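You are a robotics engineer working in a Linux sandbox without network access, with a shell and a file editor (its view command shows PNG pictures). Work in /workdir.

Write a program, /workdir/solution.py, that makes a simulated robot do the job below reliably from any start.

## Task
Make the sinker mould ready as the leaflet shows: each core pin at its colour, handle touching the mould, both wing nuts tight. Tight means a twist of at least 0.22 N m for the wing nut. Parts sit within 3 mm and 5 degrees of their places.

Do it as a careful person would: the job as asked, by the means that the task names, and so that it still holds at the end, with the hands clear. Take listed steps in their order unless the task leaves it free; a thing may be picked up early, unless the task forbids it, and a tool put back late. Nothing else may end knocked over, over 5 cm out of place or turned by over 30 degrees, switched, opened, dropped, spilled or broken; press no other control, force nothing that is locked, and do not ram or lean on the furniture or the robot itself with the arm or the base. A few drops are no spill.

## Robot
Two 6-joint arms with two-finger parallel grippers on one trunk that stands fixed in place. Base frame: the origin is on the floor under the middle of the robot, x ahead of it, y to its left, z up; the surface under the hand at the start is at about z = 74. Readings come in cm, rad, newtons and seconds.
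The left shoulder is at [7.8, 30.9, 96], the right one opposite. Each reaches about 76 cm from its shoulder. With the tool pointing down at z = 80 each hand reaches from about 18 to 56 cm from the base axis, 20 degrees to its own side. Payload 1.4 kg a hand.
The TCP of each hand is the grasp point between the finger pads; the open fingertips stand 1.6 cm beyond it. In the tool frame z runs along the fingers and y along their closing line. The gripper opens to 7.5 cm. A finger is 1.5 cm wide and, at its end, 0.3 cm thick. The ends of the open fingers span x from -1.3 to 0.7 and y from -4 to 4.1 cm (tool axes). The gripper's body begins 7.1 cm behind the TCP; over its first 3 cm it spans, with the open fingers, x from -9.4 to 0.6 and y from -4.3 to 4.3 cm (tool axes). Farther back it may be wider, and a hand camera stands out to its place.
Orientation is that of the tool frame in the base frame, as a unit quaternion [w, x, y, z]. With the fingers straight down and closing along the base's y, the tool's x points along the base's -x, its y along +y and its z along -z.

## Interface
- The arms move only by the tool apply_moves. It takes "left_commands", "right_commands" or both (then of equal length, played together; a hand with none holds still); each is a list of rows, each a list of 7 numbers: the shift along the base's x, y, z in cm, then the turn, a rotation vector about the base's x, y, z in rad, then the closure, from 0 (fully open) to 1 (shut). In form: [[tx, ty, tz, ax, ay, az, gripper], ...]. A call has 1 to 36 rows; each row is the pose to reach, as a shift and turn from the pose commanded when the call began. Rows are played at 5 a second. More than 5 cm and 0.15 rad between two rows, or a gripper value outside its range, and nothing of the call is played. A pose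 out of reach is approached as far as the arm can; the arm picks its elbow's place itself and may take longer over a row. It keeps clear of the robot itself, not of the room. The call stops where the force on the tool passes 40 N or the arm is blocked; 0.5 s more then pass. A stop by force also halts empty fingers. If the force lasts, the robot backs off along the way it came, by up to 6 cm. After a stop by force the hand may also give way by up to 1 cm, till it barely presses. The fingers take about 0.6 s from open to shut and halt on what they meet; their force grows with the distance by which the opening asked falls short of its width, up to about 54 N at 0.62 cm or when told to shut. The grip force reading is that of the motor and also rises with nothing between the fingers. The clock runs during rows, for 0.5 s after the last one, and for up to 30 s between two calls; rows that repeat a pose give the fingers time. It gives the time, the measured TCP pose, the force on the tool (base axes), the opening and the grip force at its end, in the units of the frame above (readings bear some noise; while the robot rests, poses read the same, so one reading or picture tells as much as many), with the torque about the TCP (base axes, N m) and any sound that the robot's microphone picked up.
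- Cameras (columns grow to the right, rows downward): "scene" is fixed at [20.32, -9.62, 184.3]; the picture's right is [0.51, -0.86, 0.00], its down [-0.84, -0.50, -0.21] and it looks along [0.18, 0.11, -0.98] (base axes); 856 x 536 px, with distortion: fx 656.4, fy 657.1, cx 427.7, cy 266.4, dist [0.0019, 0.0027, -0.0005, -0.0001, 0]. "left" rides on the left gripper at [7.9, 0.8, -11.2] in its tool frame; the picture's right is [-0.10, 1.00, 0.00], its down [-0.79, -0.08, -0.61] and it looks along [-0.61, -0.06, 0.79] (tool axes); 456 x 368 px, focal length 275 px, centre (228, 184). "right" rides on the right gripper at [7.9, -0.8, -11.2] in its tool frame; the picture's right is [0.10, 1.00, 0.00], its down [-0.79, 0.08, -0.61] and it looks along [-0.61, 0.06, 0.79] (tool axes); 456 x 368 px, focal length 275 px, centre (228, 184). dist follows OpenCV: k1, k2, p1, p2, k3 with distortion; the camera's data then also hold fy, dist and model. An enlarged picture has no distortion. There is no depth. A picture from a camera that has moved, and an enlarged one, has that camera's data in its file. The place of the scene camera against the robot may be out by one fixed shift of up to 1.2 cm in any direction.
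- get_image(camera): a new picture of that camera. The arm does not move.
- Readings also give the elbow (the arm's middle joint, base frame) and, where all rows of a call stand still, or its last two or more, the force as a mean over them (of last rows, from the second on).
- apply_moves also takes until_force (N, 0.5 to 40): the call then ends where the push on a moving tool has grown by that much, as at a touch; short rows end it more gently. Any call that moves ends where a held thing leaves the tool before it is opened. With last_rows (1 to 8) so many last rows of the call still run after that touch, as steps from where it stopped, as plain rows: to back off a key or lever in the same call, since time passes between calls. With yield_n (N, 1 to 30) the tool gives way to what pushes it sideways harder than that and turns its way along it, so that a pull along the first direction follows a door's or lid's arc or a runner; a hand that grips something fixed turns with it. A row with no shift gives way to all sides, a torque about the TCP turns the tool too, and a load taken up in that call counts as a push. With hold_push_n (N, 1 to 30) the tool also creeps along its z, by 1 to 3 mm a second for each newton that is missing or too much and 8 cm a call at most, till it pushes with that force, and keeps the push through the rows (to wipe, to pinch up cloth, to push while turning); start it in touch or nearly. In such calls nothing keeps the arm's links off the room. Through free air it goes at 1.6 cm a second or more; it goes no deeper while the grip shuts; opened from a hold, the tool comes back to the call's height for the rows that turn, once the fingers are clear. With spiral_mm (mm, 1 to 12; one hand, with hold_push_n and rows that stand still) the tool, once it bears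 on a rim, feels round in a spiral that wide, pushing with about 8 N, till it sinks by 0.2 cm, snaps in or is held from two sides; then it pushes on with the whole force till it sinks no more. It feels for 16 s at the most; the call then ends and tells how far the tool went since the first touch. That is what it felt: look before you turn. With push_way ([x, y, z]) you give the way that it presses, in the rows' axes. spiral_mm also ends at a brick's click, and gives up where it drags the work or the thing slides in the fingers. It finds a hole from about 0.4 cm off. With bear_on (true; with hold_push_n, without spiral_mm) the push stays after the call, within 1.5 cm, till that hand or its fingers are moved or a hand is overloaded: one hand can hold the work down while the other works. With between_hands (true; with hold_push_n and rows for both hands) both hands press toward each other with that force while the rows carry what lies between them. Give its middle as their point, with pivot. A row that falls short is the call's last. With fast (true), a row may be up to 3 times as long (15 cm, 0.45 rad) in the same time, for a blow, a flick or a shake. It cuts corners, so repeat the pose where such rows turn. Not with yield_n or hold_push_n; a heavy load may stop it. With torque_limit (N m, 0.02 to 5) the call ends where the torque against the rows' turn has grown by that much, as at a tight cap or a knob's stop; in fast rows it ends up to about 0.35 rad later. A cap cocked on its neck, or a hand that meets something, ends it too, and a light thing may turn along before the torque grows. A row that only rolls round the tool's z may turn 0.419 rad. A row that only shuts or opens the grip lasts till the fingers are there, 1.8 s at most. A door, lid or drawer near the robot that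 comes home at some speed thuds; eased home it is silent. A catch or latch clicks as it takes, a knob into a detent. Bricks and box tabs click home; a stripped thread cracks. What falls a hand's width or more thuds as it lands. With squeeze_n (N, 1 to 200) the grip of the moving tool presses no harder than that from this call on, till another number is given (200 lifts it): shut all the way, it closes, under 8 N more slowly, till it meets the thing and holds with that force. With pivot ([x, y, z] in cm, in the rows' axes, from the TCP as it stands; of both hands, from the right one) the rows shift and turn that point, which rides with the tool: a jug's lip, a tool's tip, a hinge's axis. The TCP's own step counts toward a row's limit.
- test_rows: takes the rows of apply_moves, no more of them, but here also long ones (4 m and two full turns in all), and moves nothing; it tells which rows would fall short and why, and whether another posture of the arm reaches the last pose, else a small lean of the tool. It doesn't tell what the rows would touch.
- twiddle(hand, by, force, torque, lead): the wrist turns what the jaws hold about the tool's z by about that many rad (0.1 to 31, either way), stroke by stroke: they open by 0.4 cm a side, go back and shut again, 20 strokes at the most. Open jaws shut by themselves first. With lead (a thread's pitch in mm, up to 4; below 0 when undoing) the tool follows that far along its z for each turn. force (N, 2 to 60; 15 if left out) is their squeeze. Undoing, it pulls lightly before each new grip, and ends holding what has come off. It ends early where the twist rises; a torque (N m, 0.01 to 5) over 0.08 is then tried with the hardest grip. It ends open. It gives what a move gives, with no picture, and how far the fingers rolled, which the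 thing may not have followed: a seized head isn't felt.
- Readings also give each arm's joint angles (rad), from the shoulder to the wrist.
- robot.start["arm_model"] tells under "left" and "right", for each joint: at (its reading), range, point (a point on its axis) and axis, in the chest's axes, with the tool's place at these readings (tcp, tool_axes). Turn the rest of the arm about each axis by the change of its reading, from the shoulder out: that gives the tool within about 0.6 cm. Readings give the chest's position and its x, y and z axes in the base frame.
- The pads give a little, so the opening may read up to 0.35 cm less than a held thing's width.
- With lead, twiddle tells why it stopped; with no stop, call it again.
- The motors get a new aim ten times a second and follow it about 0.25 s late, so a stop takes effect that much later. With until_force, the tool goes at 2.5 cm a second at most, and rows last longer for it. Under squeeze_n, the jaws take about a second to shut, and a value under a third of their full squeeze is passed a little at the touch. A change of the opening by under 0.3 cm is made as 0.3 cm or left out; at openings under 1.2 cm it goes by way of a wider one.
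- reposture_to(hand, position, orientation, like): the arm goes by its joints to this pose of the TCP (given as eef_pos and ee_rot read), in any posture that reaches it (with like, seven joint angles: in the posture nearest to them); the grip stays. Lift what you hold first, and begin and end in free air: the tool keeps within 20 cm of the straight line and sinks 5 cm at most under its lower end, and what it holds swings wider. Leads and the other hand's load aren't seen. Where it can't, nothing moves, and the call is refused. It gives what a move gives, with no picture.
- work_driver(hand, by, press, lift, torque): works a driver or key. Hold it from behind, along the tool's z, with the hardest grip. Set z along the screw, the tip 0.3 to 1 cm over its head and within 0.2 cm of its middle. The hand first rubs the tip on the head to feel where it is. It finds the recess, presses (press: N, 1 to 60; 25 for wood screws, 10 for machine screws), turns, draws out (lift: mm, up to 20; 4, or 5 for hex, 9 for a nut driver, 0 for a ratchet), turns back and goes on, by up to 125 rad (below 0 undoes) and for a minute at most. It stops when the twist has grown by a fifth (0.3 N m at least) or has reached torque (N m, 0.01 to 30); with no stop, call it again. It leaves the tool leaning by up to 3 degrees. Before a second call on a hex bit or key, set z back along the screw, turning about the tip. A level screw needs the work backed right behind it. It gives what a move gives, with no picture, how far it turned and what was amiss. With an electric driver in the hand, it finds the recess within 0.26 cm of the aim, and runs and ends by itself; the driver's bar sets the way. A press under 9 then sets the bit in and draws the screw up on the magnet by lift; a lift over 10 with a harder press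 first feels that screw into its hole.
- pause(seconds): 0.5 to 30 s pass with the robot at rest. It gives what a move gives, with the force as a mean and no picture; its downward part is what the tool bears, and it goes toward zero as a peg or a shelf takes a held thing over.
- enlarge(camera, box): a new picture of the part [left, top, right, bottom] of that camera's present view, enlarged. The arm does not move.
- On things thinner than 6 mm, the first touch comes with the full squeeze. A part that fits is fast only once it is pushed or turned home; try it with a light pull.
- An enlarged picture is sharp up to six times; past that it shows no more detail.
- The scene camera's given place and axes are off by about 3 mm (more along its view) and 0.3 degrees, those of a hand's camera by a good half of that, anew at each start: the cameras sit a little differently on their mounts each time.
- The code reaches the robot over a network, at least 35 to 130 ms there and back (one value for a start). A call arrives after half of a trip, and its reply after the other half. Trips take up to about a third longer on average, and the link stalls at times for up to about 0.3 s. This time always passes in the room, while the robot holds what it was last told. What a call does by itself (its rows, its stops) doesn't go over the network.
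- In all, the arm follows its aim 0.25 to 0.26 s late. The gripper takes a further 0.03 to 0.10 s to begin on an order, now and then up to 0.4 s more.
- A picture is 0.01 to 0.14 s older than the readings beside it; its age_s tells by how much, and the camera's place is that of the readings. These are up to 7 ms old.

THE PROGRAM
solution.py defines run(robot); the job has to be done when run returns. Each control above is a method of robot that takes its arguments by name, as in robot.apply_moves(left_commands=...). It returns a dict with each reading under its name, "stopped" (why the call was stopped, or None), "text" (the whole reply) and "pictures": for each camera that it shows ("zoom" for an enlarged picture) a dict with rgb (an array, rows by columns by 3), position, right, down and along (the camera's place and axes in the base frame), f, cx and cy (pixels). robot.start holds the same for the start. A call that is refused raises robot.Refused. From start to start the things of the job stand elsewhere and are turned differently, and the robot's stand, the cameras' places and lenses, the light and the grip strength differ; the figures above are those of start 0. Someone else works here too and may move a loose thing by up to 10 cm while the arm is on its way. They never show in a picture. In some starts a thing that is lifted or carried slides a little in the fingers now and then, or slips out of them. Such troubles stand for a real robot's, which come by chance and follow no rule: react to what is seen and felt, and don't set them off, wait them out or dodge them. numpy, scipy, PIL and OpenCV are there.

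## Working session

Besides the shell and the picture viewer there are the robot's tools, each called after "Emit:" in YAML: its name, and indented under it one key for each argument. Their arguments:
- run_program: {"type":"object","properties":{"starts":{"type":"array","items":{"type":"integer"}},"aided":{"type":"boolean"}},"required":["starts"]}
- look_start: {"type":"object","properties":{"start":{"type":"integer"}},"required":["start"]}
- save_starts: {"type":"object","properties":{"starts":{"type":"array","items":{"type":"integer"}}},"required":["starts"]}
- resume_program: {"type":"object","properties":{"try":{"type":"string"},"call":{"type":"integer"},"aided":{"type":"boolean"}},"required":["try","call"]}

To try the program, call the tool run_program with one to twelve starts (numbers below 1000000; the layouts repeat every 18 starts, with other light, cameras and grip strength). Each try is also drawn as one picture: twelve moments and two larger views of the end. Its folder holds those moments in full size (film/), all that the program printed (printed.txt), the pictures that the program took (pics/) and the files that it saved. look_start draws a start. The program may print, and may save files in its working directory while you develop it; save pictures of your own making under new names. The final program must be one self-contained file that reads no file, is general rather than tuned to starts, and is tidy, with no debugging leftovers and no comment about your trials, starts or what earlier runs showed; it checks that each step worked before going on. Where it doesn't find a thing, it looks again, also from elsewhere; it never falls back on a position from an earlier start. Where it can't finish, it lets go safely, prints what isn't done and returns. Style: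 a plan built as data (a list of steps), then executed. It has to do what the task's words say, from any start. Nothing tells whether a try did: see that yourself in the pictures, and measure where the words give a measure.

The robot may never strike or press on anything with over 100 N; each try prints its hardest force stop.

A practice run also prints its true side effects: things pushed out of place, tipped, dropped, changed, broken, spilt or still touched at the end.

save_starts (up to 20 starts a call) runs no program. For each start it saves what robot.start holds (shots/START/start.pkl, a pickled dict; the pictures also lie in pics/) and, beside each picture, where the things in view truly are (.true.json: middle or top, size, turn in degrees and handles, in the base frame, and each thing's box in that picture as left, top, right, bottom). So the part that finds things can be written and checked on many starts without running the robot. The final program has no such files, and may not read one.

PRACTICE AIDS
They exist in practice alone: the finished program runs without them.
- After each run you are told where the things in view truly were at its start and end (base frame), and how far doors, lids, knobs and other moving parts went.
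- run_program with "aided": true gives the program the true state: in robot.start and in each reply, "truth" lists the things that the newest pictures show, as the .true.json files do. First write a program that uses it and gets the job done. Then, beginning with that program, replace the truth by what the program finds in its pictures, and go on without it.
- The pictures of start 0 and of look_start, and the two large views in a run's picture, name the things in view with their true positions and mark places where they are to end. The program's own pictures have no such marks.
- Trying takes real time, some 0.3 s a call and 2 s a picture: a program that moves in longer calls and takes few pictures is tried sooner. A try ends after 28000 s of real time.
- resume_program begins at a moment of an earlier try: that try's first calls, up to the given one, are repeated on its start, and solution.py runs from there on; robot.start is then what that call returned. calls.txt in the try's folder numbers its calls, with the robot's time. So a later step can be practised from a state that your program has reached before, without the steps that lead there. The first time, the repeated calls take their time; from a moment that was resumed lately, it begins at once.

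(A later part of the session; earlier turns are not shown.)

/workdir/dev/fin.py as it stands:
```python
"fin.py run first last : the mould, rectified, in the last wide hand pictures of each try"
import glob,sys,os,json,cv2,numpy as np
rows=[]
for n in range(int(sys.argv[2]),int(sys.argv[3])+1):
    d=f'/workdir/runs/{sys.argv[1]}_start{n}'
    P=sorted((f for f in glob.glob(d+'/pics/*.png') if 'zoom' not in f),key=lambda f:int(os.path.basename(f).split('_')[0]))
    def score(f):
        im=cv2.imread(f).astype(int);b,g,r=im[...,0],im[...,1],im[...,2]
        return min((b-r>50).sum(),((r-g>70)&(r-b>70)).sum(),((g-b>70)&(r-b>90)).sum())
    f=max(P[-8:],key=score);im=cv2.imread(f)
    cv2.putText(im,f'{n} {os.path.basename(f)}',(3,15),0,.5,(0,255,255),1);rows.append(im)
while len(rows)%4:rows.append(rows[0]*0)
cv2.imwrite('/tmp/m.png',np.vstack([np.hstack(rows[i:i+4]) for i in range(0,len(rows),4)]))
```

Emit:
run_program:
  starts: [639,640,641,642,643,644,645,646,647,648,649,650]

```text
start 639: the program ran to its end; ended at 2012 s after 1534 calls; force stops 0; side effects: none; picture: runs/078_start639/film.png
truly, at the start (base frame, cm): sinker mould middle [50.7, -3.2, 77.1], turned -88.0 degrees; blue core pin middle [52.1, 29.2, 76.8], turned -94.0 degrees; red core pin middle [52.3, 32.7, 76.8], turned -94.0 degrees; yellow core pin middle [52.5, 36.3, 76.8], turned -94.0 degrees; red core pin middle [51.3, 18.4, 76.8], turned -94.0 degrees; blue core pin middle [51.8, 25.6, 76.8], turned -94.0 degrees; yellow core pin middle [51.6, 22.0, 76.8], turned -94.0 degrees; brass dowel middle [60.7, 30.8, 76.6], turned 86.0 degrees; brass dowel middle [40.3, 14.3, 75.4], turned -152.0 degrees; mould top middle [55.0, -34.0, 76.9], turned -87.0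 degrees; thick washer middle [45.4, -24.5, 76.1], turned 93.0 degrees; thick washer middle [45.7, -29.5, 76.1], turned 93.0 degrees; wing nut middle [46.1, -36.5, 76.2], turned -87.0 degrees; wing nut middle [48.2, -55.2, 75.0], turned 15.0 degrees; clamp board middle [50.5, -34.2, 75.2], turned -87.0 degrees; pin board middle [53.2, 27.3, 75.5], turned -94.0 degrees
truly, at the end (base frame, cm): sinker mould middle [48.5, -3.0, 77.1], turned -89.0 degrees; blue core pin middle [49.3, 4.5, 77.0], turned -89.0 degrees; red core pin middle [49.4, -4.5, 77.0], turned -89.0 degrees; yellow core pin middle [49.5, -10.5, 77.0], turned -89.0 degrees; red core pin middle [49.4, 1.5, 77.0], turned -89.0 degrees; blue core pin middle [49.5, -7.5, 77.0], turned -89.0 degrees; yellow core pin middle [49.4, -1.5, 77.0], turned -89.0 degrees; brass dowel middle [52.3, -12.8, 76.8], turned 57.0 degrees; brass dowel middle [52.1, 6.8, 76.8], turned 169.0 degrees; mould top middle [50.7, -3.1, 77.7], turned -89.0 degrees; thick washer middle [49.8, 8.4, 78.6], turned 136.0 degrees; thick washer middle [50.1, -14.3, 78.6], turned 136.0 degrees; wing nut middle [50.1, -14.4, 79.8], turned -13.0 degrees; wing nut middle [49.9, 8.4, 79.8], turned 11.0 degrees; clamp board middle [50.4, -34.2, 75.2], turned -87.0 degrees; pin board middle [53.2, 27.3, 75.5], turned -94.0 degrees
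The mould is ready.

start 640: the program ran to its end; ended at 1996 s after 1495 calls; force stops 0; side effects: none; picture: runs/078_start640/film.png
truly, at the start (base frame, cm): sinker mould middle [49.2, -5.2, 77.1], turned -92.0 degrees; blue core pin middle [51.0, 27.3, 76.8], turned -79.0 degrees; red core pin middle [50.3, 30.8, 76.8], turned -79.0 degrees; yellow core pin middle [49.6, 34.3, 76.8], turned -79.0 degrees; red core pin middle [53.1, 16.7, 76.8], turned -79.0 degrees; blue core pin middle [51.7, 23.7, 76.8], turned -79.0 degrees; yellow core pin middle [52.4, 20.2, 76.8], turned -79.0 degrees; brass dowel middle [58.9, 31.1, 76.6], turned 101.0 degrees; brass dowel middle [48.4, 13.0, 76.6], turned 48.0 degrees; mould top middle [57.5, -36.0, 76.9], turned -94.0 degrees; thick washer middle [49.3, -25.4, 76.1], turned 86.0 degrees; thick washer middle [48.9, -30.4, 76.1], turned 86.0 degrees; wing nut middle [39.6, -35.8, 75.0], turned 131.0 degrees; wing nut middle [40.4, -53.5, 75.0], turned 77.0 degrees; clamp board middle [53.0, -35.7, 75.2], turned -94.0 degrees; pin board middle [52.6, 25.8, 75.5], turned -79.0 degrees
truly, at the end (base frame, cm): sinker mould middle [46.9, -5.3, 77.1], turned -92.0 degrees; blue core pin middle [47.7, -9.8, 77.0], turned -92.0 degrees; red core pin middle [47.8, -6.8, 77.0], turned -92.0 degrees; yellow core pin middle [47.9, -3.8, 77.0], turned -92.0 degrees; red core pin middle [48.0, -0.8, 77.0], turned -92.0 degrees; blue core pin middle [48.1, 2.2, 77.0], turned -92.0 degrees; yellow core pin middle [47.6, -12.8, 77.0], turned -92.0 degrees; brass dowel middle [50.3, -15.2, 76.8], turned 57.0 degrees; mould top middle [49.1, -5.3, 77.7], turned -92.0 degrees; thick washer middle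 [48.1, -16.7, 78.6], turned 73.0 degrees; thick washer middle [48.7, 6.0, 78.6], turned 134.0 degrees; wing nut middle [48.8, 6.0, 79.8], turned -167.0 degrees; wing nut middle [48.1, -16.8, 79.8], turned 165.0 degrees; clamp board middle [53.0, -35.7, 75.2], turned -94.0 degrees; pin board middle [52.6, 25.8, 75.5], turned -79.0 degrees
The mould is ready.

start 641: the program ran to its end; ended at 2148 s after 1596 calls; force stops 0; side effects: none; picture: runs/078_start641/film.png
truly, at the start (base frame, cm): sinker mould middle [50.6, -4.8, 77.1], turned -85.0 degrees; blue core pin middle [51.8, 26.6, 76.8], turned -86.0 degrees; red core pin middle [51.5, 30.2, 76.8], turned -86.0 degrees; yellow core pin middle [51.3, 33.8, 76.8], turned -86.0 degrees; red core pin middle [52.6, 15.8, 76.8], turned -86.0 degrees; blue core pin middle [52.1, 23.0, 76.8], turned -86.0 degrees; yellow core pin middle [52.3, 19.4, 76.8], turned -86.0 degrees; brass dowel middle [60.1, 29.4, 76.6], turned 94.0 degrees; brass dowel middle [38.6, 21.6, 75.4], turned -25.0 degrees; mould top middle [52.7, -35.7, 76.9], turned -71.0 degrees; thick washer middle [40.9, -29.1, 76.1], turned 109.0 degrees; thick washer middle [42.5, -33.8, 76.1], turned 109.0 degrees; wing nut middle [38.9, -42.8, 75.0], turned 29.0 degrees; wing nut middle [45.4, -48.0, 76.2], turned -47.0 degrees; clamp board middle [48.4, -37.1, 75.2], turned -71.0 degrees; pin board middle [53.2, 24.9, 75.5], turned -86.0 degrees
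truly, at the end (base frame, cm): sinker mould middle [48.7, -4.8, 77.1], turned -86.0 degrees; blue core pin middle [49.9, -9.3, 77.0], turned -86.0 degrees; red core pin middle [49.7, -6.3, 77.0], turned -86.0 degrees; yellow core pin middle [50.1, -12.3, 77.0], turned -86.0 degrees; red core pin middle [49.3, -0.3, 77.0], turned -86.0 degrees; blue core pin middle [49.1, 2.7, 77.0], turned -86.0 degrees; yellow core pin middle [49.5, -3.3, 77.0], turned -86.0 degrees; brass dowel middle [53.1, -14.4, 76.8], turned 54.0 degrees; mould top middle [50.9, -4.8, 77.7], turned -86.0 degrees; thick washer middle [50.9, -16.1, 78.6], turned -176.0 degrees; thick washer middle [49.4, 6.6, 78.6], turned 154.0 degrees; wing nut middle [51.0, -16.1, 79.8], turned 3.0 degrees; wing nut middle [49.5, 6.6, 79.8], turned 10.0 degrees; clamp board middle [48.1, -37.9, 75.2], turned -72.0 degrees; pin board middle [53.2, 24.9, 75.5], turned -86.0 degrees
The mould is ready.

start 642: the program ran to its end; ended at 2167 s after 1601 calls; force stops 0; side effects: none; picture: runs/078_start642/film.png
truly, at the start (base frame, cm): sinker mould middle [55.6, -0.5, 77.1], turned -90.0 degrees; blue core pin middle [55.9, 33.2, 76.8], turned -86.0 degrees; red core pin middle [55.7, 36.8, 76.8], turned -86.0 degrees; yellow core pin middle [55.4, 40.4, 76.8], turned -86.0 degrees; red core pin middle [56.7, 22.4, 76.8], turned -86.0 degrees; blue core pin middle [56.2, 29.6, 76.8], turned -86.0 degrees; yellow core pin middle [56.4, 26.0, 76.8], turned -86.0 degrees; brass dowel middle [64.3, 36.0, 76.6], turned 94.0 degrees; brass dowel middle [65.5, -5.5, 75.4], turned 73.0 degrees; mould top middle [60.1, -34.2, 76.9], turned -86.0 degrees; thick washer middle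 [50.4, -24.8, 76.1], turned 94.0 degrees; thick washer middle [50.8, -29.8, 76.1], turned 94.0 degrees; wing nut middle [45.9, -36.3, 75.3], turned 19.0 degrees; wing nut middle [51.9, -39.6, 76.2], turned 70.0 degrees; clamp board middle [55.6, -34.5, 75.2], turned -86.0 degrees; pin board middle [57.4, 31.5, 75.5], turned -86.0 degrees
truly, at the end (base frame, cm): sinker mould middle [53.7, 0.1, 77.1], turned -90.0 degrees; blue core pin middle [54.6, 7.6, 77.0], turned -90.0 degrees; red core pin middle [54.6, 4.6, 77.0], turned -90.0 degrees; yellow core pin middle [54.6, -7.3, 77.0], turned -90.0 degrees; red core pin middle [54.6, -1.4, 77.0], turned -90.0 degrees; blue core pin middle [54.6, -4.3, 77.0], turned -90.0 degrees; yellow core pin middle [54.6, 1.6, 77.0], turned -90.0 degrees; brass dowel middle [57.4, -9.7, 76.8], turned 11.0 degrees; mould top middle [55.9, 0.1, 77.7], turned -90.0 degrees; thick washer middle [55.1, 11.5, 78.6], turned 135.0 degrees; thick washer middle [55.1, -11.3, 78.6], turned 76.0 degrees; wing nut middle [55.2, -11.3, 79.8], turned 73.0 degrees; wing nut middle [55.2, 11.5, 79.8], turned 28.0 degrees; clamp board middle [55.6, -34.4, 75.2], turned -86.0 degrees; pin board middle [57.4, 31.5, 75.5], turned -86.0 degrees
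The mould is ready.

start 643: the program ran to its end; ended at 2713 s after 1927 calls; force stops 4, the hardest at 40 N; side effects: none; picture: runs/078_start643/film.png
truly, at the start (base frame, cm): sinker mould middle [61.6, -11.3, 77.1], turned -88.0 degrees; blue core pin middle [59.8, 21.9, 76.8], turned -89.0 degrees; red core pin middle [59.7, 25.5, 76.8], turned -89.0 degrees; yellow core pin middle [59.6, 29.1, 76.8], turned -89.0 degrees; red core pin middle [60.0, 11.1, 76.8], turned -89.0 degrees; blue core pin middle [59.8, 18.3, 76.8], turned -89.0 degrees; yellow core pin middle [59.9, 14.7, 76.8], turned -89.0 degrees; brass dowel middle [68.2, 24.3, 76.6], turned 91.0 degrees; brass dowel middle [47.3, 14.0, 75.4], turned -101.0 degrees; mould top middle [65.7, -42.8, 76.9], turned -91.0 degrees; thick washer middle [56.9, -32.6, 76.1], turned 89.0 degrees; thick washer middle [56.8, -37.6, 76.1], turned 89.0 degrees; wing nut middle [48.8, -41.7, 75.0], turned -166.0 degrees; wing nut middle [52.8, -55.3, 76.2], turned -88.0 degrees; pin board middle [61.1, 20.1, 75.5], turned -89.0 degrees
truly, at the end (base frame, cm): sinker mould middle [60.2, -9.8, 77.1], turned -88.0 degrees; blue core pin middle [60.8, -2.2, 77.0], turned -87.0 degrees; red core pin middle [60.9, -5.2, 77.0], turned -87.0 degrees; yellow core pin middle [61.1, -8.2, 77.0], turned -87.0 degrees; red core pin middle [61.2, -11.2, 77.0], turned -88.0 degrees; blue core pin middle [61.3, -14.2, 77.0], turned -88.0 degrees; yellow core pin middle [61.5, -17.2, 77.0], turned -88.0 degrees; brass dowel middle [64.4, -19.4, 76.8], turned 59.0 degrees; mould top middle [62.4, -9.6, 77.7], turned -88.0 degrees; thick washer middle [61.2, 1.6, 78.6], turned 138.0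 degrees; thick washer middle [62.2, -21.1, 78.6], turned 112.0 degrees; wing nut middle [61.2, 1.7, 79.8], turned -180.0 degrees; wing nut middle [62.2, -21.1, 79.8], turned -44.0 degrees; clamp board middle [59.8, -41.8, 75.2], turned -88.0 degrees
right dowel in its hole: stopped in row 5 (left hand): the force on the tool passed its limit at 40 N (the readings are from after the stop); the commanded pose is now the measured one
left nut on its stud: the nut is not where it was
The mould is ready.

start 644: the program ran to its end; ended at 1978 s after 1513 calls; force stops 0; side effects: none; picture: runs/078_start644/film.png
truly, at the start (base frame, cm): sinker mould middle [48.4, -4.5, 77.1], turned -85.0 degrees; blue core pin middle [46.8, 25.4, 76.8], turned -89.0 degrees; red core pin middle [46.7, 29.0, 76.8], turned -89.0 degrees; yellow core pin middle [46.7, 32.6, 76.8], turned -89.0 degrees; red core pin middle [47.0, 14.6, 76.8], turned -89.0 degrees; blue core pin middle [46.9, 21.8, 76.8], turned -89.0 degrees; yellow core pin middle [46.9, 18.2, 76.8], turned -89.0 degrees; brass dowel middle [55.3, 27.8, 76.6], turned 91.0 degrees; brass dowel middle [37.2, 3.1, 75.4], turned 25.0 degrees; mould top middle [55.9, -36.1, 76.9], turned -89.0 degrees; thick washer middle [46.7, -26.3, 76.1], turned 91.0 degrees; thick washer middle [46.8, -31.3, 76.1], turned 91.0 degrees; wing nut middle [45.3, -35.9, 76.2], turned 48.0 degrees; wing nut middle [49.8, -50.6, 75.0], turned -167.0 degrees; pin board middle [48.1, 23.6, 75.5], turned -89.0 degrees; clamp board middle [51.4, -36.2, 75.2], turned -89.0 degrees
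truly, at the end (base frame, cm): sinker mould middle [46.8, -4.7, 77.1], turned -83.0 degrees; blue core pin middle [46.9, 2.8, 77.0], turned -83.0 degrees; red core pin middle [47.2, -0.1, 77.0], turned -83.0 degrees; yellow core pin middle [48.6, -12.1, 77.0], turned -83.0 degrees; red core pin middle [47.9, -6.1, 77.0], turned -83.0 degrees; blue core pin middle [48.3, -9.1, 77.0], turned -83.0 degrees; yellow core pin middle [47.6, -3.1, 77.0], turned -83.0 degrees; brass dowel middle [49.4, 5.4, 76.8], turned 108.0 degrees; brass dowel middle [51.7, -14.0, 76.8], turned -5.0 degrees; mould top middle [49.0, -4.5, 77.7], turned -83.0 degrees; thick washer middle [47.0, 6.7, 78.6], turned 142.0 degrees; thick washer middle [49.7, -15.9, 78.6], turned 66.0 degrees; wing nut middle [47.0, 6.8, 79.8], turned 18.0 degrees; wing nut middle [49.6, -15.9, 79.8], turned -58.0 degrees; clamp board middle [51.4, -36.2, 75.2], turned -89.0 degrees; pin board middle [48.1, 23.6, 75.5], turned -89.0 degrees
The mould is ready.

start 645: the program ran to its end; ended at 2310 s after 1706 calls; force stops 0; side effects: none; picture: runs/078_start645/film.png
truly, at the start (base frame, cm): sinker mould middle [55.1, 1.3, 77.1], turned -92.0 degrees; blue core pin middle [54.6, 34.9, 76.8], turned -113.0 degrees; red core pin middle [56.0, 38.2, 76.8], turned -113.0 degrees; yellow core pin middle [57.4, 41.5, 76.8], turned -113.0 degrees; red core pin middle [50.3, 24.9, 76.8], turned -113.0 degrees; blue core pin middle [53.2, 31.6, 76.8], turned -113.0 degrees; yellow core pin middle [51.8, 28.3, 76.8], turned -113.0 degrees; brass dowel middle [63.3, 33.6, 76.6], turned 67.0 degrees; brass dowel middle [41.1, 14.3, 75.4], turned -88.0 degrees; mould top middle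 [63.5, -28.5, 76.9], turned -89.0 degrees; thick washer middle [54.3, -18.7, 76.1], turned 91.0 degrees; thick washer middle [54.4, -23.7, 76.1], turned 91.0 degrees; wing nut middle [47.9, -26.3, 74.9], turned 81.0 degrees; wing nut middle [51.7, -47.7, 75.0], turned 60.0 degrees; pin board middle [55.1, 32.7, 75.5], turned -113.0 degrees; clamp board middle [59.0, -28.6, 75.2], turned -89.0 degrees
truly, at the end (base frame, cm): sinker mould middle [53.4, 1.0, 77.1], turned -93.0 degrees; blue core pin middle [54.1, -3.5, 77.0], turned -93.0 degrees; red core pin middle [54.2, -0.5, 77.0], turned -93.0 degrees; yellow core pin middle [54.0, -6.5, 77.0], turned -93.0 degrees; red core pin middle [54.5, 5.5, 77.0], turned -93.0 degrees; blue core pin middle [54.7, 8.5, 77.0], turned -93.0 degrees; yellow core pin middle [54.4, 2.5, 77.0], turned -93.0 degrees; brass dowel middle [56.7, -9.0, 76.8], turned 9.0 degrees; brass dowel middle [57.6, 10.6, 76.8], turned -76.0 degrees; mould top middle [55.6, 0.9, 77.7], turned -93.0 degrees; thick washer middle [55.5, 12.2, 78.6], turned 117.0 degrees; thick washer middle [54.3, -10.5, 78.6], turned 72.0 degrees; wing nut middle [54.4, -10.5, 79.8], turned -167.0 degrees; wing nut middle [55.5, 12.3, 79.8], turned 24.0 degrees; pin board middle [55.0, 32.7, 75.5], turned -113.0 degrees; clamp board middle [59.0, -28.6, 75.2], turned -89.0 degrees
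The mould is ready.

start 646: the program ran to its end; ended at 2030 s after 1512 calls; force stops 0; side effects: none; picture: runs/078_start646/film.png
truly, at the start (base frame, cm): sinker mould middle [44.6, 1.4, 77.1], turned -93.0 degrees; blue core pin middle [46.7, 33.2, 76.8], turned -97.0 degrees; red core pin middle [47.1, 36.8, 76.8], turned -97.0 degrees; yellow core pin middle [47.5, 40.4, 76.8], turned -97.0 degrees; red core pin middle [45.4, 22.5, 76.8], turned -97.0 degrees; blue core pin middle [46.2, 29.6, 76.8], turned -97.0 degrees; yellow core pin middle [45.8, 26.1, 76.8], turned -97.0 degrees; brass dowel middle [55.4, 34.4, 76.6], turned 83.0 degrees; brass dowel middle [57.0, -2.6, 75.4], turned 12.0 degrees; mould top middle [55.1, -34.9, 76.9], turned -109.0 degrees; thick washer middle [49.9, -22.5, 76.1], turned 71.0 degrees; thick washer middle [48.2, -27.2, 76.1], turned 71.0 degrees; wing nut middle [40.6, -29.1, 74.8], turned -104.0 degrees; wing nut middle [38.5, -37.2, 74.8], turned 87.0 degrees; pin board middle [47.7, 31.3, 75.5], turned -97.0 degrees; clamp board middle [50.9, -33.4, 75.2], turned -109.0 degrees
truly, at the end (base frame, cm): sinker mould middle [44.6, 1.4, 77.1], turned -93.0 degrees; blue core pin middle [45.3, -3.2, 77.0], turned -93.0 degrees; red core pin middle [45.5, -0.2, 77.0], turned -93.0 degrees; yellow core pin middle [45.2, -6.2, 77.0], turned -93.0 degrees; red core pin middle [45.8, 5.8, 77.0], turned -93.0 degrees; blue core pin middle [45.9, 8.8, 77.0], turned -93.0 degrees; yellow core pin middle [45.6, 2.8, 77.0], turned -93.0 degrees; brass dowel middle [48.9, 11.0, 76.8], turned 120.0 degrees; brass dowel middle [47.9, -8.7, 76.8], turned 34.0 degrees; mould top middle [46.8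, 1.3, 77.7], turned -93.0 degrees; thick washer middle [46.7, 12.7, 78.6], turned 100.0 degrees; thick washer middle [45.5, -10.1, 78.6], turned 40.0 degrees; wing nut middle [45.6, -10.1, 79.8], turned -51.0 degrees; wing nut middle [46.7, 12.7, 79.8], turned 116.0 degrees; pin board middle [47.7, 31.2, 75.5], turned -97.0 degrees; clamp board middle [50.9, -33.5, 75.2], turned -109.0 degrees
The mould is ready.

start 647: the program ran to its end; ended at 1950 s after 1429 calls; force stops 0; side effects: none; picture: runs/078_start647/film.png
truly, at the start (base frame, cm): sinker mould middle [45.5, 6.0, 77.1], turned -92.0 degrees; blue core pin middle [49.9, 39.7, 76.8], turned -83.0 degrees; red core pin middle [49.5, 43.3, 76.8], turned -83.0 degrees; yellow core pin middle [49.1, 46.9, 76.8], turned -83.0 degrees; red core pin middle [51.3, 29.0, 76.8], turned -83.0 degrees; blue core pin middle [50.4, 36.2, 76.8], turned -83.0 degrees; yellow core pin middle [50.8, 32.6, 76.8], turned -83.0 degrees; brass dowel middle [58.1, 43.0, 76.6], turned 97.0 degrees; brass dowel middle [67.7, 31.2, 75.4], turned -142.0 degrees; mould top middle [53.6, -27.3, 76.9], turned -95.0 degrees; thick washer middle [45.4, -16.6, 76.1], turned 85.0 degrees; thick washer middle [45.0, -21.6, 76.1], turned 85.0 degrees; wing nut middle [39.1, -26.8, 75.0], turned 50.0 degrees; wing nut middle [38.1, -39.8, 74.9], turned -66.0 degrees; clamp board middle [49.1, -27.0, 75.2], turned -95.0 degrees; pin board middle [51.5, 38.1, 75.5], turned -83.0 degrees
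truly, at the end (base frame, cm): sinker mould middle [45.5, 6.0, 77.1], turned -92.0 degrees; blue core pin middle [46.6, 13.5, 77.0], turned -92.0 degrees; red core pin middle [46.3, 4.5, 77.0], turned -92.0 degrees; yellow core pin middle [46.2, -1.5, 77.0], turned -92.0 degrees; red core pin middle [46.5, 10.5, 77.0], turned -91.0 degrees; blue core pin middle [46.2, 1.5, 77.0], turned -92.0 degrees; yellow core pin middle [46.4, 7.5, 77.0], turned -91.0 degrees; brass dowel middle [49.5, 15.7, 76.8], turned 98.0 degrees; brass dowel middle [48.9, -3.9, 76.8], turned 180.0 degrees; mould top middle [47.6, 6.0, 77.7], turned -92.0 degrees; thick washer middle [47.2, 17.4, 78.6], turned 118.0 degrees; thick washer middle [46.6, -5.4, 78.6], turned 89.0 degrees; wing nut middle [47.3, 17.4, 79.8], turned 35.0 degrees; wing nut middle [46.6, -5.4, 79.8], turned -151.0 degrees; pin board middle [51.4, 38.1, 75.5], turned -83.0 degrees; clamp board middle [49.1, -26.9, 75.2], turned -95.0 degrees
The mould is ready.

start 648: the program ran to its end; ended at 1891 s after 1416 calls; force stops 0; side effects: none; picture: runs/078_start648/film.png
truly, at the start (base frame, cm): sinker mould middle [46.7, -4.0, 77.1], turned -92.0 degrees; blue core pin middle [48.0, 27.7, 76.8], turned -90.0 degrees; red core pin middle [48.0, 31.3, 76.8], turned -90.0 degrees; yellow core pin middle [48.0, 34.9, 76.8], turned -90.0 degrees; red core pin middle [47.9, 16.9, 76.8], turned -90.0 degrees; blue core pin middle [48.0, 24.1, 76.8], turned -90.0 degrees; yellow core pin middle [47.9, 20.5, 76.8], turned -90.0 degrees; brass dowel middle [56.5, 29.9, 76.6], turned 90.0 degrees; brass dowel middle [41.0, 37.7, 76.6], turned 139.0 degrees; mould top middle [52.0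, -36.5, 76.9], turned -98.0 degrees; thick washer middle [44.4, -25.3, 76.1], turned 82.0 degrees; thick washer middle [43.7, -30.3, 76.1], turned 82.0 degrees; wing nut middle [37.1, -37.2, 74.8], turned 77.0 degrees; wing nut middle [43.2, -47.1, 76.2], turned 52.0 degrees; clamp board middle [47.5, -35.9, 75.2], turned -98.0 degrees; pin board middle [49.3, 25.9, 75.5], turned -90.0 degrees
truly, at the end (base frame, cm): sinker mould middle [44.3, -3.8, 77.1], turned -93.0 degrees; blue core pin middle [45.6, 3.7, 77.0], turned -93.0 degrees; red core pin middle [45.1, -5.3, 77.0], turned -93.0 degrees; yellow core pin middle [44.8, -11.3, 77.0], turned -93.0 degrees; red core pin middle [45.4, 0.7, 77.0], turned -93.0 degrees; blue core pin middle [44.9, -8.3, 77.0], turned -93.0 degrees; yellow core pin middle [45.2, -2.3, 77.0], turned -93.0 degrees; brass dowel middle [47.4, -13.8, 76.8], turned 41.0 degrees; mould top middle [46.4, -3.8, 77.7], turned -93.0 degrees; thick washer middle [46.4, 7.4, 78.6], turned 122.0 degrees; thick washer middle [45.1, -15.2, 78.6], turned 88.0 degrees; wing nut middle [45.2, -15.3, 79.8], turned 164.0 degrees; wing nut middle [46.4, 7.5, 79.8], turned 20.0 degrees; clamp board middle [47.5, -35.9, 75.2], turned -98.0 degrees; pin board middle [49.3, 25.9, 75.5], turned -90.0 degrees
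The mould is ready.

start 649: the program ran to its end; ended at 2506 s after 1882 calls; force stops 0; side effects: none; picture: runs/078_start649/film.png
truly, at the start (base frame, cm): sinker mould middle [48.6, 6.0, 77.1], turned -89.0 degrees; blue core pin middle [50.8, 36.5, 76.8], turned -84.0 degrees; red core pin middle [50.4, 40.1, 76.8], turned -84.0 degrees; yellow core pin middle [50.1, 43.7, 76.8], turned -84.0 degrees; red core pin middle [51.9, 25.8, 76.8], turned -84.0 degrees; blue core pin middle [51.2, 33.0, 76.8], turned -84.0 degrees; yellow core pin middle [51.5, 29.4, 76.8], turned -84.0 degrees; brass dowel middle [59.0, 39.6, 76.6], turned 96.0 degrees; brass dowel middle [45.7, 52.2, 75.4], turned 143.0 degrees; mould top middle [58.4, -25.6, 76.9], turned -95.0 degrees; thick washer middle [50.3, -14.8, 76.1], turned 85.0 degrees; thick washer middle [49.9, -19.8, 76.1], turned 85.0 degrees; wing nut middle [36.2, -24.3, 75.0], turned -13.0 degrees; wing nut middle [46.3, -40.5, 74.8], turned -8.0 degrees; pin board middle [52.3, 34.9, 75.5], turned -84.0 degrees; clamp board middle [53.9, -25.2, 75.2], turned -95.0 degrees
truly, at the end (base frame, cm): sinker mould middle [47.1, 5.8, 77.1], turned -93.0 degrees; blue core pin middle [48.4, 13.3, 77.0], turned -93.0 degrees; red core pin middle [48.2, 10.3, 77.0], turned -93.0 degrees; yellow core pin middle [48.1, 7.3, 77.0], turned -93.0 degrees; red core pin middle [47.9, 4.3, 77.0], turned -93.0 degrees; blue core pin middle [47.8, 1.3, 77.0], turned -93.0 degrees; yellow core pin middle [47.6, -1.7, 77.0], turned -93.0 degrees; brass dowel middle [50.3, -4.1, 76.8], turned 31.0 degrees; mould top middle [49.2, 5.8, 77.7], turned -93.0 degrees; thick washer middle [49.2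, 17.1, 78.6], turned 103.0 degrees; thick washer middle [48.0, -5.7, 78.6], turned 88.0 degrees; wing nut middle [49.2, 17.1, 79.8], turned 9.0 degrees; wing nut middle [48.0, -5.6, 79.8], turned 147.0 degrees; pin board middle [52.3, 34.9, 75.5], turned -84.0 degrees; clamp board middle [53.9, -25.2, 75.2], turned -95.0 degrees
The mould is ready.

start 650: the program ran to its end; ended at 1999 s after 1406 calls; force stops 0; side effects: none; picture: runs/078_start650/film.png
truly, at the start (base frame, cm): sinker mould middle [49.4, -6.0, 77.1], turned -94.0 degrees; blue core pin middle [50.8, 29.3, 76.8], turned -89.0 degrees; red core pin middle [50.7, 32.9, 76.8], turned -89.0 degrees; yellow core pin middle [50.7, 36.5, 76.8], turned -89.0 degrees; red core pin middle [51.0, 18.5, 76.8], turned -89.0 degrees; blue core pin middle [50.9, 25.7, 76.8], turned -89.0 degrees; yellow core pin middle [51.0, 22.1, 76.8], turned -89.0 degrees; brass dowel middle [59.3, 31.6, 76.6], turned 91.0 degrees; brass dowel middle [37.8, 8.3, 75.4], turned -82.0 degrees; mould top middle [53.6, -36.1, 76.9], turned -79.0 degrees; thick washer middle [42.8, -28.0, 76.1], turned 101.0 degrees; thick washer middle [43.8, -32.9, 76.1], turned 101.0 degrees; wing nut middle [45.1, -39.8, 76.2], turned -79.0 degrees; wing nut middle [41.7, -49.1, 75.3], turned 164.0 degrees; pin board middle [52.1, 27.5, 75.5], turned -89.0 degrees; clamp board middle [49.2, -37.0, 75.2], turned -79.0 degrees
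truly, at the end (base frame, cm): sinker mould middle [47.2, -5.7, 77.1], turned -94.0 degrees; blue core pin middle [47.7, -10.3, 77.0], turned -94.0 degrees; red core pin middle [47.9, -7.3, 77.0], turned -94.0 degrees; yellow core pin middle [47.5, -13.2, 77.0], turned -94.0 degrees; red core pin middle [48.4, -1.3, 77.0], turned -94.0 degrees; blue core pin middle [48.6, 1.7, 77.0], turned -94.0 degrees; yellow core pin middle [48.1, -4.2, 77.0], turned -94.0 degrees; brass dowel middle [50.2, -15.7, 76.8], turned 40.0 degrees; brass dowel middle [51.6, 3.8, 76.8], turned -38.0 degrees; mould top middle [49.2, -5.9, 77.7], turned -94.0 degrees; thick washer middle [49.5, 5.5, 78.6], turned 147.0 degrees; thick washer middle [47.8, -17.1, 78.6], turned 160.0 degrees; wing nut middle [49.5, 5.6, 79.8], turned 7.0 degrees; wing nut middle [47.9, -17.1, 79.8], turned -138.0 degrees; clamp board middle [49.2, -37.0, 75.2], turned -79.0 degrees; pin board middle [52.1, 27.5, 75.5], turned -89.0 degrees
The mould is ready.
```

```bash
cd /workdir/dev; python fin.py 078 639 650; ls /workdir; wc -l /workdir/solution.py; cmp /workdir/solution.py good_077.py && echo same
```

```text
dev
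pics
runs
shots
solution.py
start0
2693 /workdir/solution.py
same
```

View /tmp/m.png

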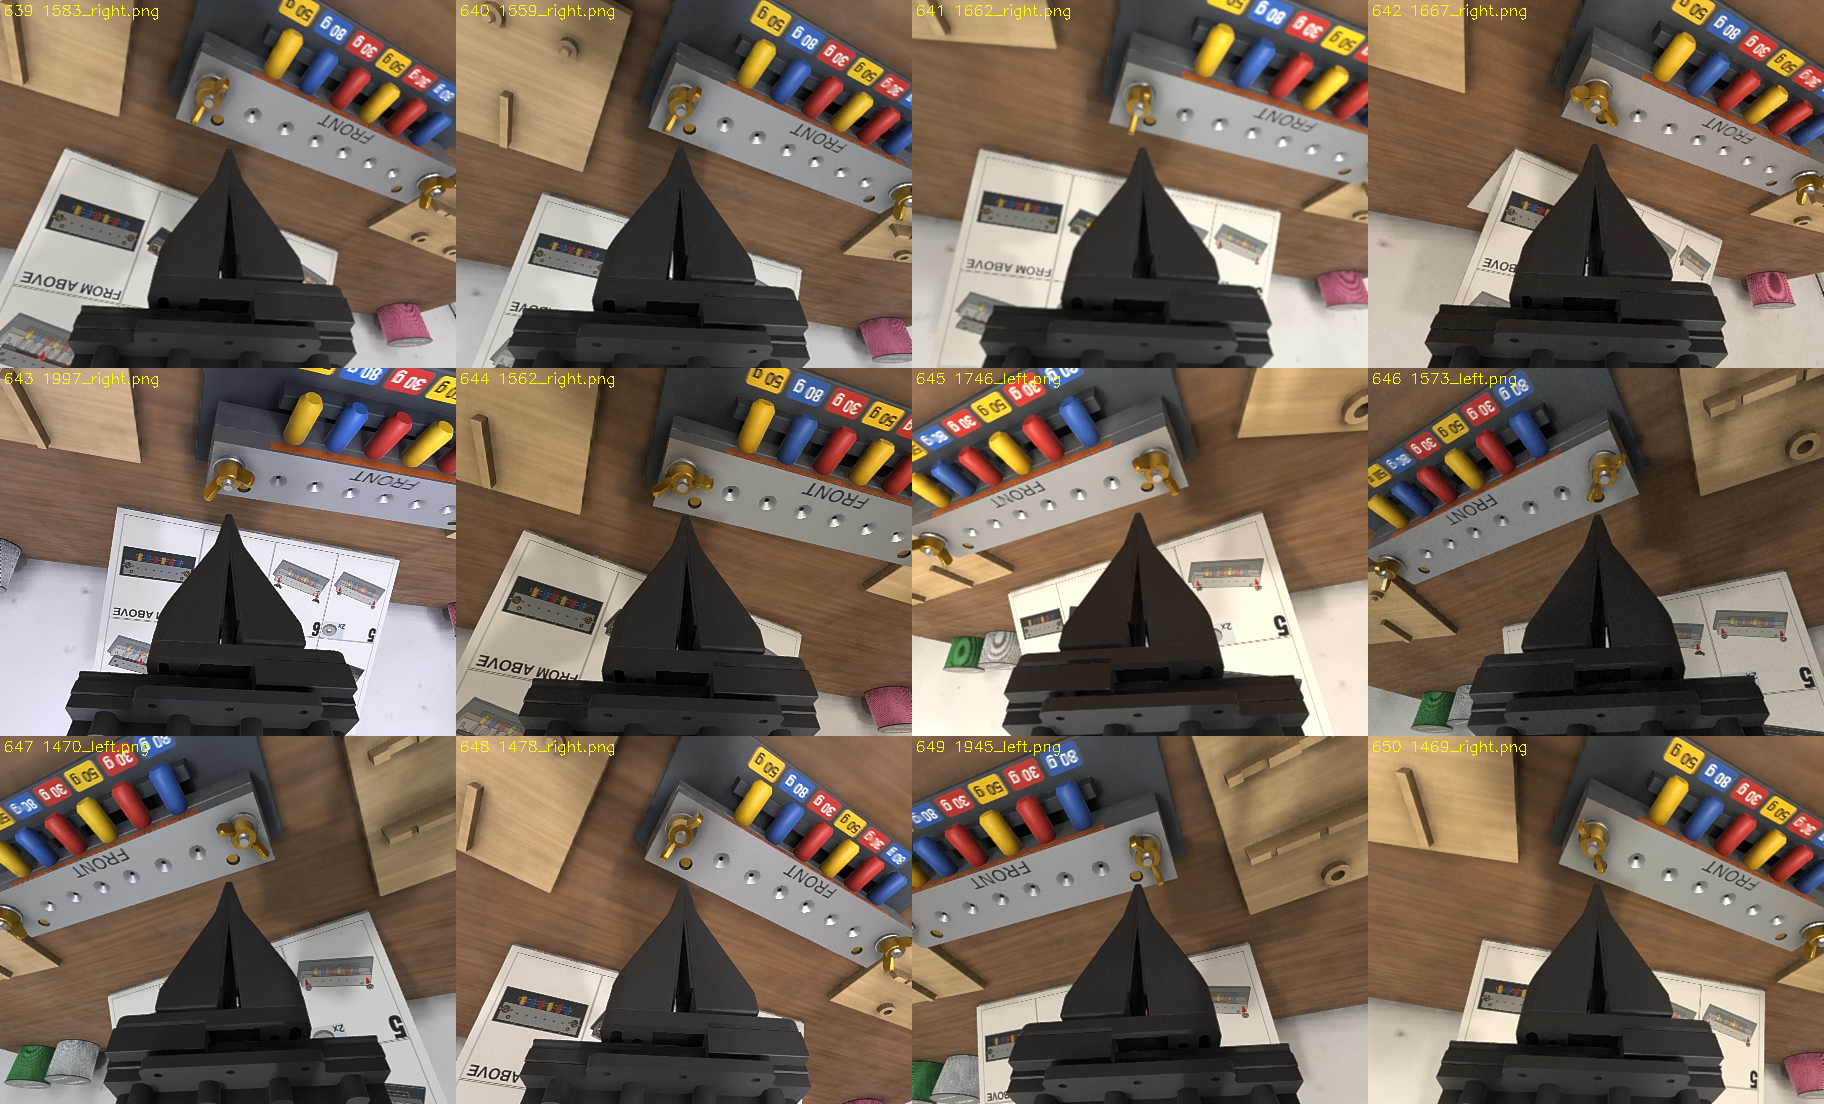

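```bash
cd /workdir/runs; ls | tail -15; D=$(ls -d *078*643* 2>/dev/null || ls -d 078*/*643*); echo $D; ls $D; cat $D/printed.txt; grep -n -i "stop\|limit" $D/calls.txt | grep -v -i "until\|touch" | head -30
```

```text
077_start634
077_start635
077_start638
078_start639
078_start640
078_start641
078_start642
078_start643
078_start644
078_start645
078_start646
078_start647
078_start648
078_start649
078_start650
078_start643
calls.txt
film
film.png
pics
printed.txt
solution.py
right dowel in its hole: stopped in row 5 (left hand): the force on the tool passed its limit at 40 N (the readings are from after the stop); the commanded pose is now the measured one
left nut on its stud: the nut is not where it was
The mould is ready.
```

```bash
cd /workdir/dev; cat L; cat S; cat sheet.py | head -40; grep -n "def placings" -A75 p70_parts.py
```

```text
#!/bin/bash
# L run-number [from-call] [to-call] [filter]: condensed log
f=$(ls -d /workdir/runs/$1 /workdir/runs/$1* 2>/dev/null | head -1)/log.txt
awk -v a=${2:-0} -v b=${3:-99999} '{if(match($0,/^\[[0-9]+/))n=substr($0,2,RLENGTH-1)+0; if(n>=a&&n<=b)print}' $f | grep -v -E "stops so far: [0-9]+, the hardest at [0-9]+ N *$" | grep -v -E "${4:-  (fix|sight)|> pick}" | cut -c1-${W:-190} | head -${N:-70}
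#!/usr/bin/env python
"S run: one line a step, with the troubles"
import sys,glob,re
for d in sorted(glob.glob(f'/workdir/runs/{sys.argv[1]}*')):
    out=[];last=None;cnt={}
    def flush():
        if cnt:out.append('('+','.join(f'{k}{v}' for k,v in cnt.items())+')');cnt.clear()
    for l in open(d+'/log.txt'):
        m=re.match(r'\[(\d+) (\d+)s\] (.*)',l)
        if not m:
            if 'Error' in l:out.append('\n  '+l.strip())
            continue
        n,t,x=m.groups()
        x=re.sub(r'stops so far: \d+, the hardest at \d+ N( / )?','',x)
        if re.match(r'  ! \w+ *$',x):continue
        if 'out of reach' in x:cnt['oor']=cnt.get('oor',0)+1;continue
        if x.startswith('CHECKPOINT'):
            flush();w=x.split()[2:] or ["dd","dd"];out.append(f"{n}:{w[-1] if 'groove' in x else w[0][0]+w[1][0]+('T' if 'tight' in x else '')}")
        elif x.startswith('< '):
            k=x.split()[1]
            if k in('touched','set_down','press','regrip','take_hold','drag','check_fixtures','put_aside'):cnt[k[:5]]=cnt.get(k[:5],0)+1
        elif x.startswith('recognise'):cnt['rec']=cnt.get('rec',0)+1
        elif x.startswith('SURPRISE'):cnt['SURP']=cnt.get('SURP',0)+1
        elif x.startswith('  !'):
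            if 'torque' in x:cnt['tq']=cnt.get('tq',0)+1
            else:flush();out.append(f'\n  {n} {x[4:110]}\n  ')
        elif not x.startswith(('  ','>','X ')):flush();out.append(f'\n  {n} {x[:140]}\n  ')
    flush();print('==',d.split('/')[-1],f'{n} calls {t}s\n  '+re.sub(r'\n\s*\n','\n',' '.join(out)).rstrip()[:2200])
"sheet.py try t0 t1 n [scale] [kind]: n pictures between two robot times"
import glob,cv2,sys,os,numpy as np
d=sorted(glob.glob(f"/workdir/runs/{sys.argv[1]}*"))[0];calls=[l.split() for l in open(d+'/calls.txt')]
P=sorted((f for f in glob.glob(d+'/pics/*.png') if '/000_' not in f),key=lambda f:int(os.path.basename(f).split('_')[0]))
C=[c for c in calls if c[-1] in('get_image','enlarge')][-len(P):]
t0,t1,n=map(float,sys.argv[2:5]);k=float(sys.argv[5]) if len(sys.argv)>5 else .5;kind=sys.argv[6] if len(sys.argv)>6 else 'get_image'
S=[(c,p) for c,p in zip(C,P) if t0<=float(c[1])<=t1 and (c[-1]==kind or kind=='all')];print(len(S))
S=[S[int(i)] for i in np.linspace(0,len(S)-1,min(int(n),len(S)))];ims=[]
for c,p in S:
    im=cv2.resize(cv2.imread(p),(int(456*k),int(368*k)),interpolation=cv2.INTER_AREA);cv2.putText(im,f'{c[0]} {c[1]}s',(3,12),0,.42,(0,255,255),1);ims.append(im)
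w=int(4/k)
while len(ims)%w:ims.append(ims[0]*0)
cv2.imwrite('/tmp/m.png',np.vstack([np.hstack(ims[i:i+w]) for i in range(0,len(ims),w)]))
190:def placings(arm, held, goals, width, things):
191-    """The best of the (frame, cost) goals for a part held so (its frame in the tool's): cost, goal, opening to let go."""
192-    ranked = []
193-    for i, (goal, cost) in enumerate(goals):
194-        T = goal @ inv(held)
195-        cost += strain(arm, T) + max(0.0, deg(tilt_of(T @ FLIP)) - 38) / 3 if T[2, 2] < -0.55 else math.inf
196-        if cost < math.inf and strain(arm, shifted(T, 0.6 * HOVER * EZ)) < math.inf:
197-            ranked.append((cost, i, T))
198-    best = (math.inf, None, None)
199-    for cost, i, T in sorted(ranked, key=lambda r: r[:2]):
200-        if cost >= best[0]:
201-            break
202-        crowd, opening = crowding(T, width, things, (1.4, 0.8))
203-        middle = goals[i][0][:3, 3]
204-        sightline = middle + np.outer(np.arange(2, 6, 0.4), unit(apply(T, arm.eye()[:3, 3]) - middle))
205-        crowd += 2 * max(0.0, 0.6 - min(shape.distances(at, sightline).min() for shape, at in things))
206-        if cost + crowd < best[0]:
207-            best = (cost + crowd, goals[i][0], opening)
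208-    return best
209-
210-
211-def blindness(arm, held):
212-    """The cost of holding the top so that it hides the mould's front from the hand's camera."""
213-    _, y, z = apply(inv(held), arm.eye()[:3, 3])
214-    return 15 * max(0.0, (y + 2.8) / (z - TOP_THICK) - 0.3)
215-
216-
217-def best_move(arms, kind, pose, goals, things, bound=math.inf, firm=False):
218-    """The cheapest way for one of the arms to take a part from its pose to a goal.
219-
220-    goals gives the (frame, cost) pairs for a way of holding the part."""
221-    picks = []
222-    for pinch in kind.pinches + kind.makeshifts * (not firm):
223-        closing = pose[:3, :3] @ pinch.closing
224-        if abs(closing[2]) > 0.65:
225-            continue
226-        for lean in np.radians([-42, -35, -25, -12, 0, 8, 16, 24, 30, 36, 42, 46]):
227-            for rank, depth in enumerate(pinch.depths):
228-                T = tool_for(apply(pose, pinch.point), closing, lean, depth)
229-                for arm in arms:
230-                    cost = strain(arm, T) + pinch.cost + 0.5 * rank
231-                    cost += 5 * sum(norm(way[:3]) < 2 and norm(way[3:]) < 0.15 for way in (gap(T, failed) for failed in arm.failed))
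232-                    if cost < bound and T[2, 2] < -0.6:
233-                        picks.append((cost, len(picks), arm, T, pinch))
234-    best, known = None, {}
235-    for cost, _, arm, T, pinch in sorted(picks, key=lambda p: p[:2]):
236-        if cost >= bound:
237-            break
238-        held = inv(T) @ pose
239-        key = (arm.hand, pinch.width, *np.round(held[:3, :3] if kind.name == 'top' else held[:3, 2], 2).ravel(), *np.round(held[:3, 3], 1))
240-        if key not in known:
241-            known[key] = placings(arm, held, goals(held), pinch.width, things), held
242-        cost += known[key][0][0] + (blindness(arm, held) if firm and kind.name == 'top' else 0)
243-        if cost >= bound or strain(arm, shifted(T, HOVER * way_out(T))) == math.inf:
244-            continue
245-        if clearance(T, pinch.width + 0.2, [(kind.shape, pose)], 0) < -0.02:
246-            continue
247-        crowd, opening = crowding(T, pinch.width, things, (2.4, 1.7, 1.1, 0.7))
248-        if cost + crowd < bound:
249-            (_, goal, release), like = known[key]
250-            bound = cost + crowd
251-            best = Move(bound, arm, T, pinch.width, opening, goal @ inv(like) @ held, release)
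252-    return best
253-
254-
255-def set_downs(kind, rest, spot, seat, held):
256-    """The (frame, cost) goals from which a part that is held so comes to a rest at a spot, the liker its seat the better."""
257-    tip, goals = righting(kind, rest, DOWN @ held[:3, :3]), []
258-    for sway in {min(norm(tip), rad(kind.sway) * share) for share in (0, 0.5, 1)}:
259-        R = rot(tip - unit(tip) * sway) @ DOWN @ held[:3, :3]
260-        for spin in SPINS:
261-            pose = standing(kind.shape, spin[:3, :3] @ R, spot)
262-            axis = 0 if kind.name == 'top' else 2
263-            askew = 1 - pose[:3, axis] @ seat[:3, axis] if kind.name in ('top', 'pin') else 0
264-            goals.append((pose, 4 * askew + 1.2 * (sway / rad(kind.sway + 1)) ** 2))
265-    return goals
```

```bash
cd /workdir/runs/078_start643; head -5 calls.txt; wc -l calls.txt; awk '{print $NF}' calls.txt | sort | uniq -c | sort -rn | head; cd ../../dev; grep -n "def engage" -B2 -A70 p*.py | cut -c1-190 | head -150
```

```text
1 0.8 s reposture_to
2 3.5 s apply_moves
3 4.4 s reposture_to
4 8.0 s apply_moves
5 8.8 s reposture_to
1927 calls.txt
   1129 apply_moves
    389 enlarge
    329 get_image
     80 reposture_to
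p90_hands.py-246-                return
p90_hands.py-247-
p90_hands.py:248:    def engage(self, arm, entry, point, depth, approach):
p90_hands.py-249-        """Lowers the part from its entry pose into a hole or over a stud, by depth or more."""
p90_hands.py-250-        for attempt in range(10):
p90_hands.py-251-            aside = 0.07 * (attempt > 2) * vec(math.cos(2.4 * attempt), math.sin(2.4 * attempt), 0)
p90_hands.py-252-            self.align(arm, shifted(entry, aside), point + aside, *approach)
p90_hands.py-253-            with contextlib.suppress(Stopped):
p90_hands.py-254-                self.lower(arm, entry[2, 3], entry[2, 3] - depth)
p90_hands.py-255-            self.watch(arm, point)
p90_hands.py-256-            miss = apply(self.placed(arm) @ inv(entry), point) - point
p90_hands.py-257-            sunk = entry[2, 3] - self.placed(arm)[2, 3]
p90_hands.py-258-            if sunk > depth - 0.15 and norm(miss[:2]) < 0.45:
p90_hands.py-259-                return
p90_hands.py-260-            if norm(miss[:2]) < 0.45:
p90_hands.py-261-                self.touched(arm, point, sunk)
p90_hands.py-262-            else:
p90_hands.py-263-                arm.line_to(shifted(arm.tool(), (max(sunk, 0) + 0.8) * EZ), 0.6, free=False)
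p90_hands.py-264-        raise Trouble('the %s would not go on' % self.holding.name)
p90_hands.py-265-
p90_hands.py-266-    def sink(self, arm, goal):
p90_hands.py-267-        """Lowers the top on its studs till it is at its goal or goes no farther, bearing it rearward past the pins' handles."""
p90_hands.py-268-        for _ in range(8):
p90_hands.py-269-            left = self.placed(arm)[2, 3] - goal[2, 3]
p90_hands.py-270-            if left < 0.15:
p90_hands.py-271-                return
p90_hands.py-272-            arm.line_to(self.mould.T @ shifted(goal, vec(0, 0.5, max(0.0, left - 0.7))) @ inv(self.held), 0.2, free=False)
p90_hands.py-273-            if self.placed(arm)[2, 3] - goal[2, 3] > left - 0.15:
p90_hands.py-274-                arm.push(self.mould.T[:3, :3] @ vec(0, 4, -1))
p90_hands.py-275-                arm.feel(3, 2)
p90_hands.py-276-                if self.placed(arm)[2, 3] - goal[2, 3] > left - 0.15:
p90_hands.py-277-                    return
p90_hands.py-278-
p90_hands.py-279-    def press(self, point):
p90_hands.py-280-        """Presses down on a point of the top with the shut fingertips; at the front also rearward, off the pins' handles."""
p90_hands.py-281-        at = apply(self.mould.T, point)
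p90_hands.py-282-        options = [(arm, tool_for(at, spin[:3, 1], rad(lean), 0)) for arm in self.arms.values() for spin in SPINS for lean in range(0, 47, 9)]
p90_hands.py-283-        cost, arm, T = min(((strain(arm, T) + (arm is not self.active) + abs(inverse(arm.hand, T)[0][5]), arm, T) for arm, T in options
p90_hands.py-284-                            if clearance(shifted(T, 0.6 * EZ), 0, self.obstacles()) > 0.3), key=lambda option: option[0])
p90_hands.py-285-        if cost == math.inf:
p90_hands.py-286-            raise Trouble('neither arm can press there')
p90_hands.py-287-        arm.closure = 1.0
p90_hands.py-288-        self.travel(arm, shifted(T, 2.5 * EZ))
p90_hands.py-289-        self.look(arm)
p90_hands.py-290-        arm.line_to(shifted(T, apply(self.mould.T, point) - at + 0.5 * EZ), 0.5)
p90_hands.py-291-        with contextlib.suppress(Stopped):
p90_hands.py-292-            arm.feel(PRESS / 3)
p90_hands.py-293-            arm.push(self.mould.T[:3, :3] @ vec(0, max(0.0, -2.5 * point[1]), -PRESS))
p90_hands.py-294-            arm.rock(self.mould.T[:3, 0] * PRESS / 2)
p90_hands.py-295-        arm.aim_here()
p90_hands.py-296-        arm.line_to(shifted(arm.tool(), HOVER * EZ), 0.8, free=False)
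p90_hands.py-297-        arm.resync()
p90_hands.py-298-        return arm
```

```bash
cd /workdir/dev; python sheet.py 078_start643 0 420 32 0.5
```

```text
58
```

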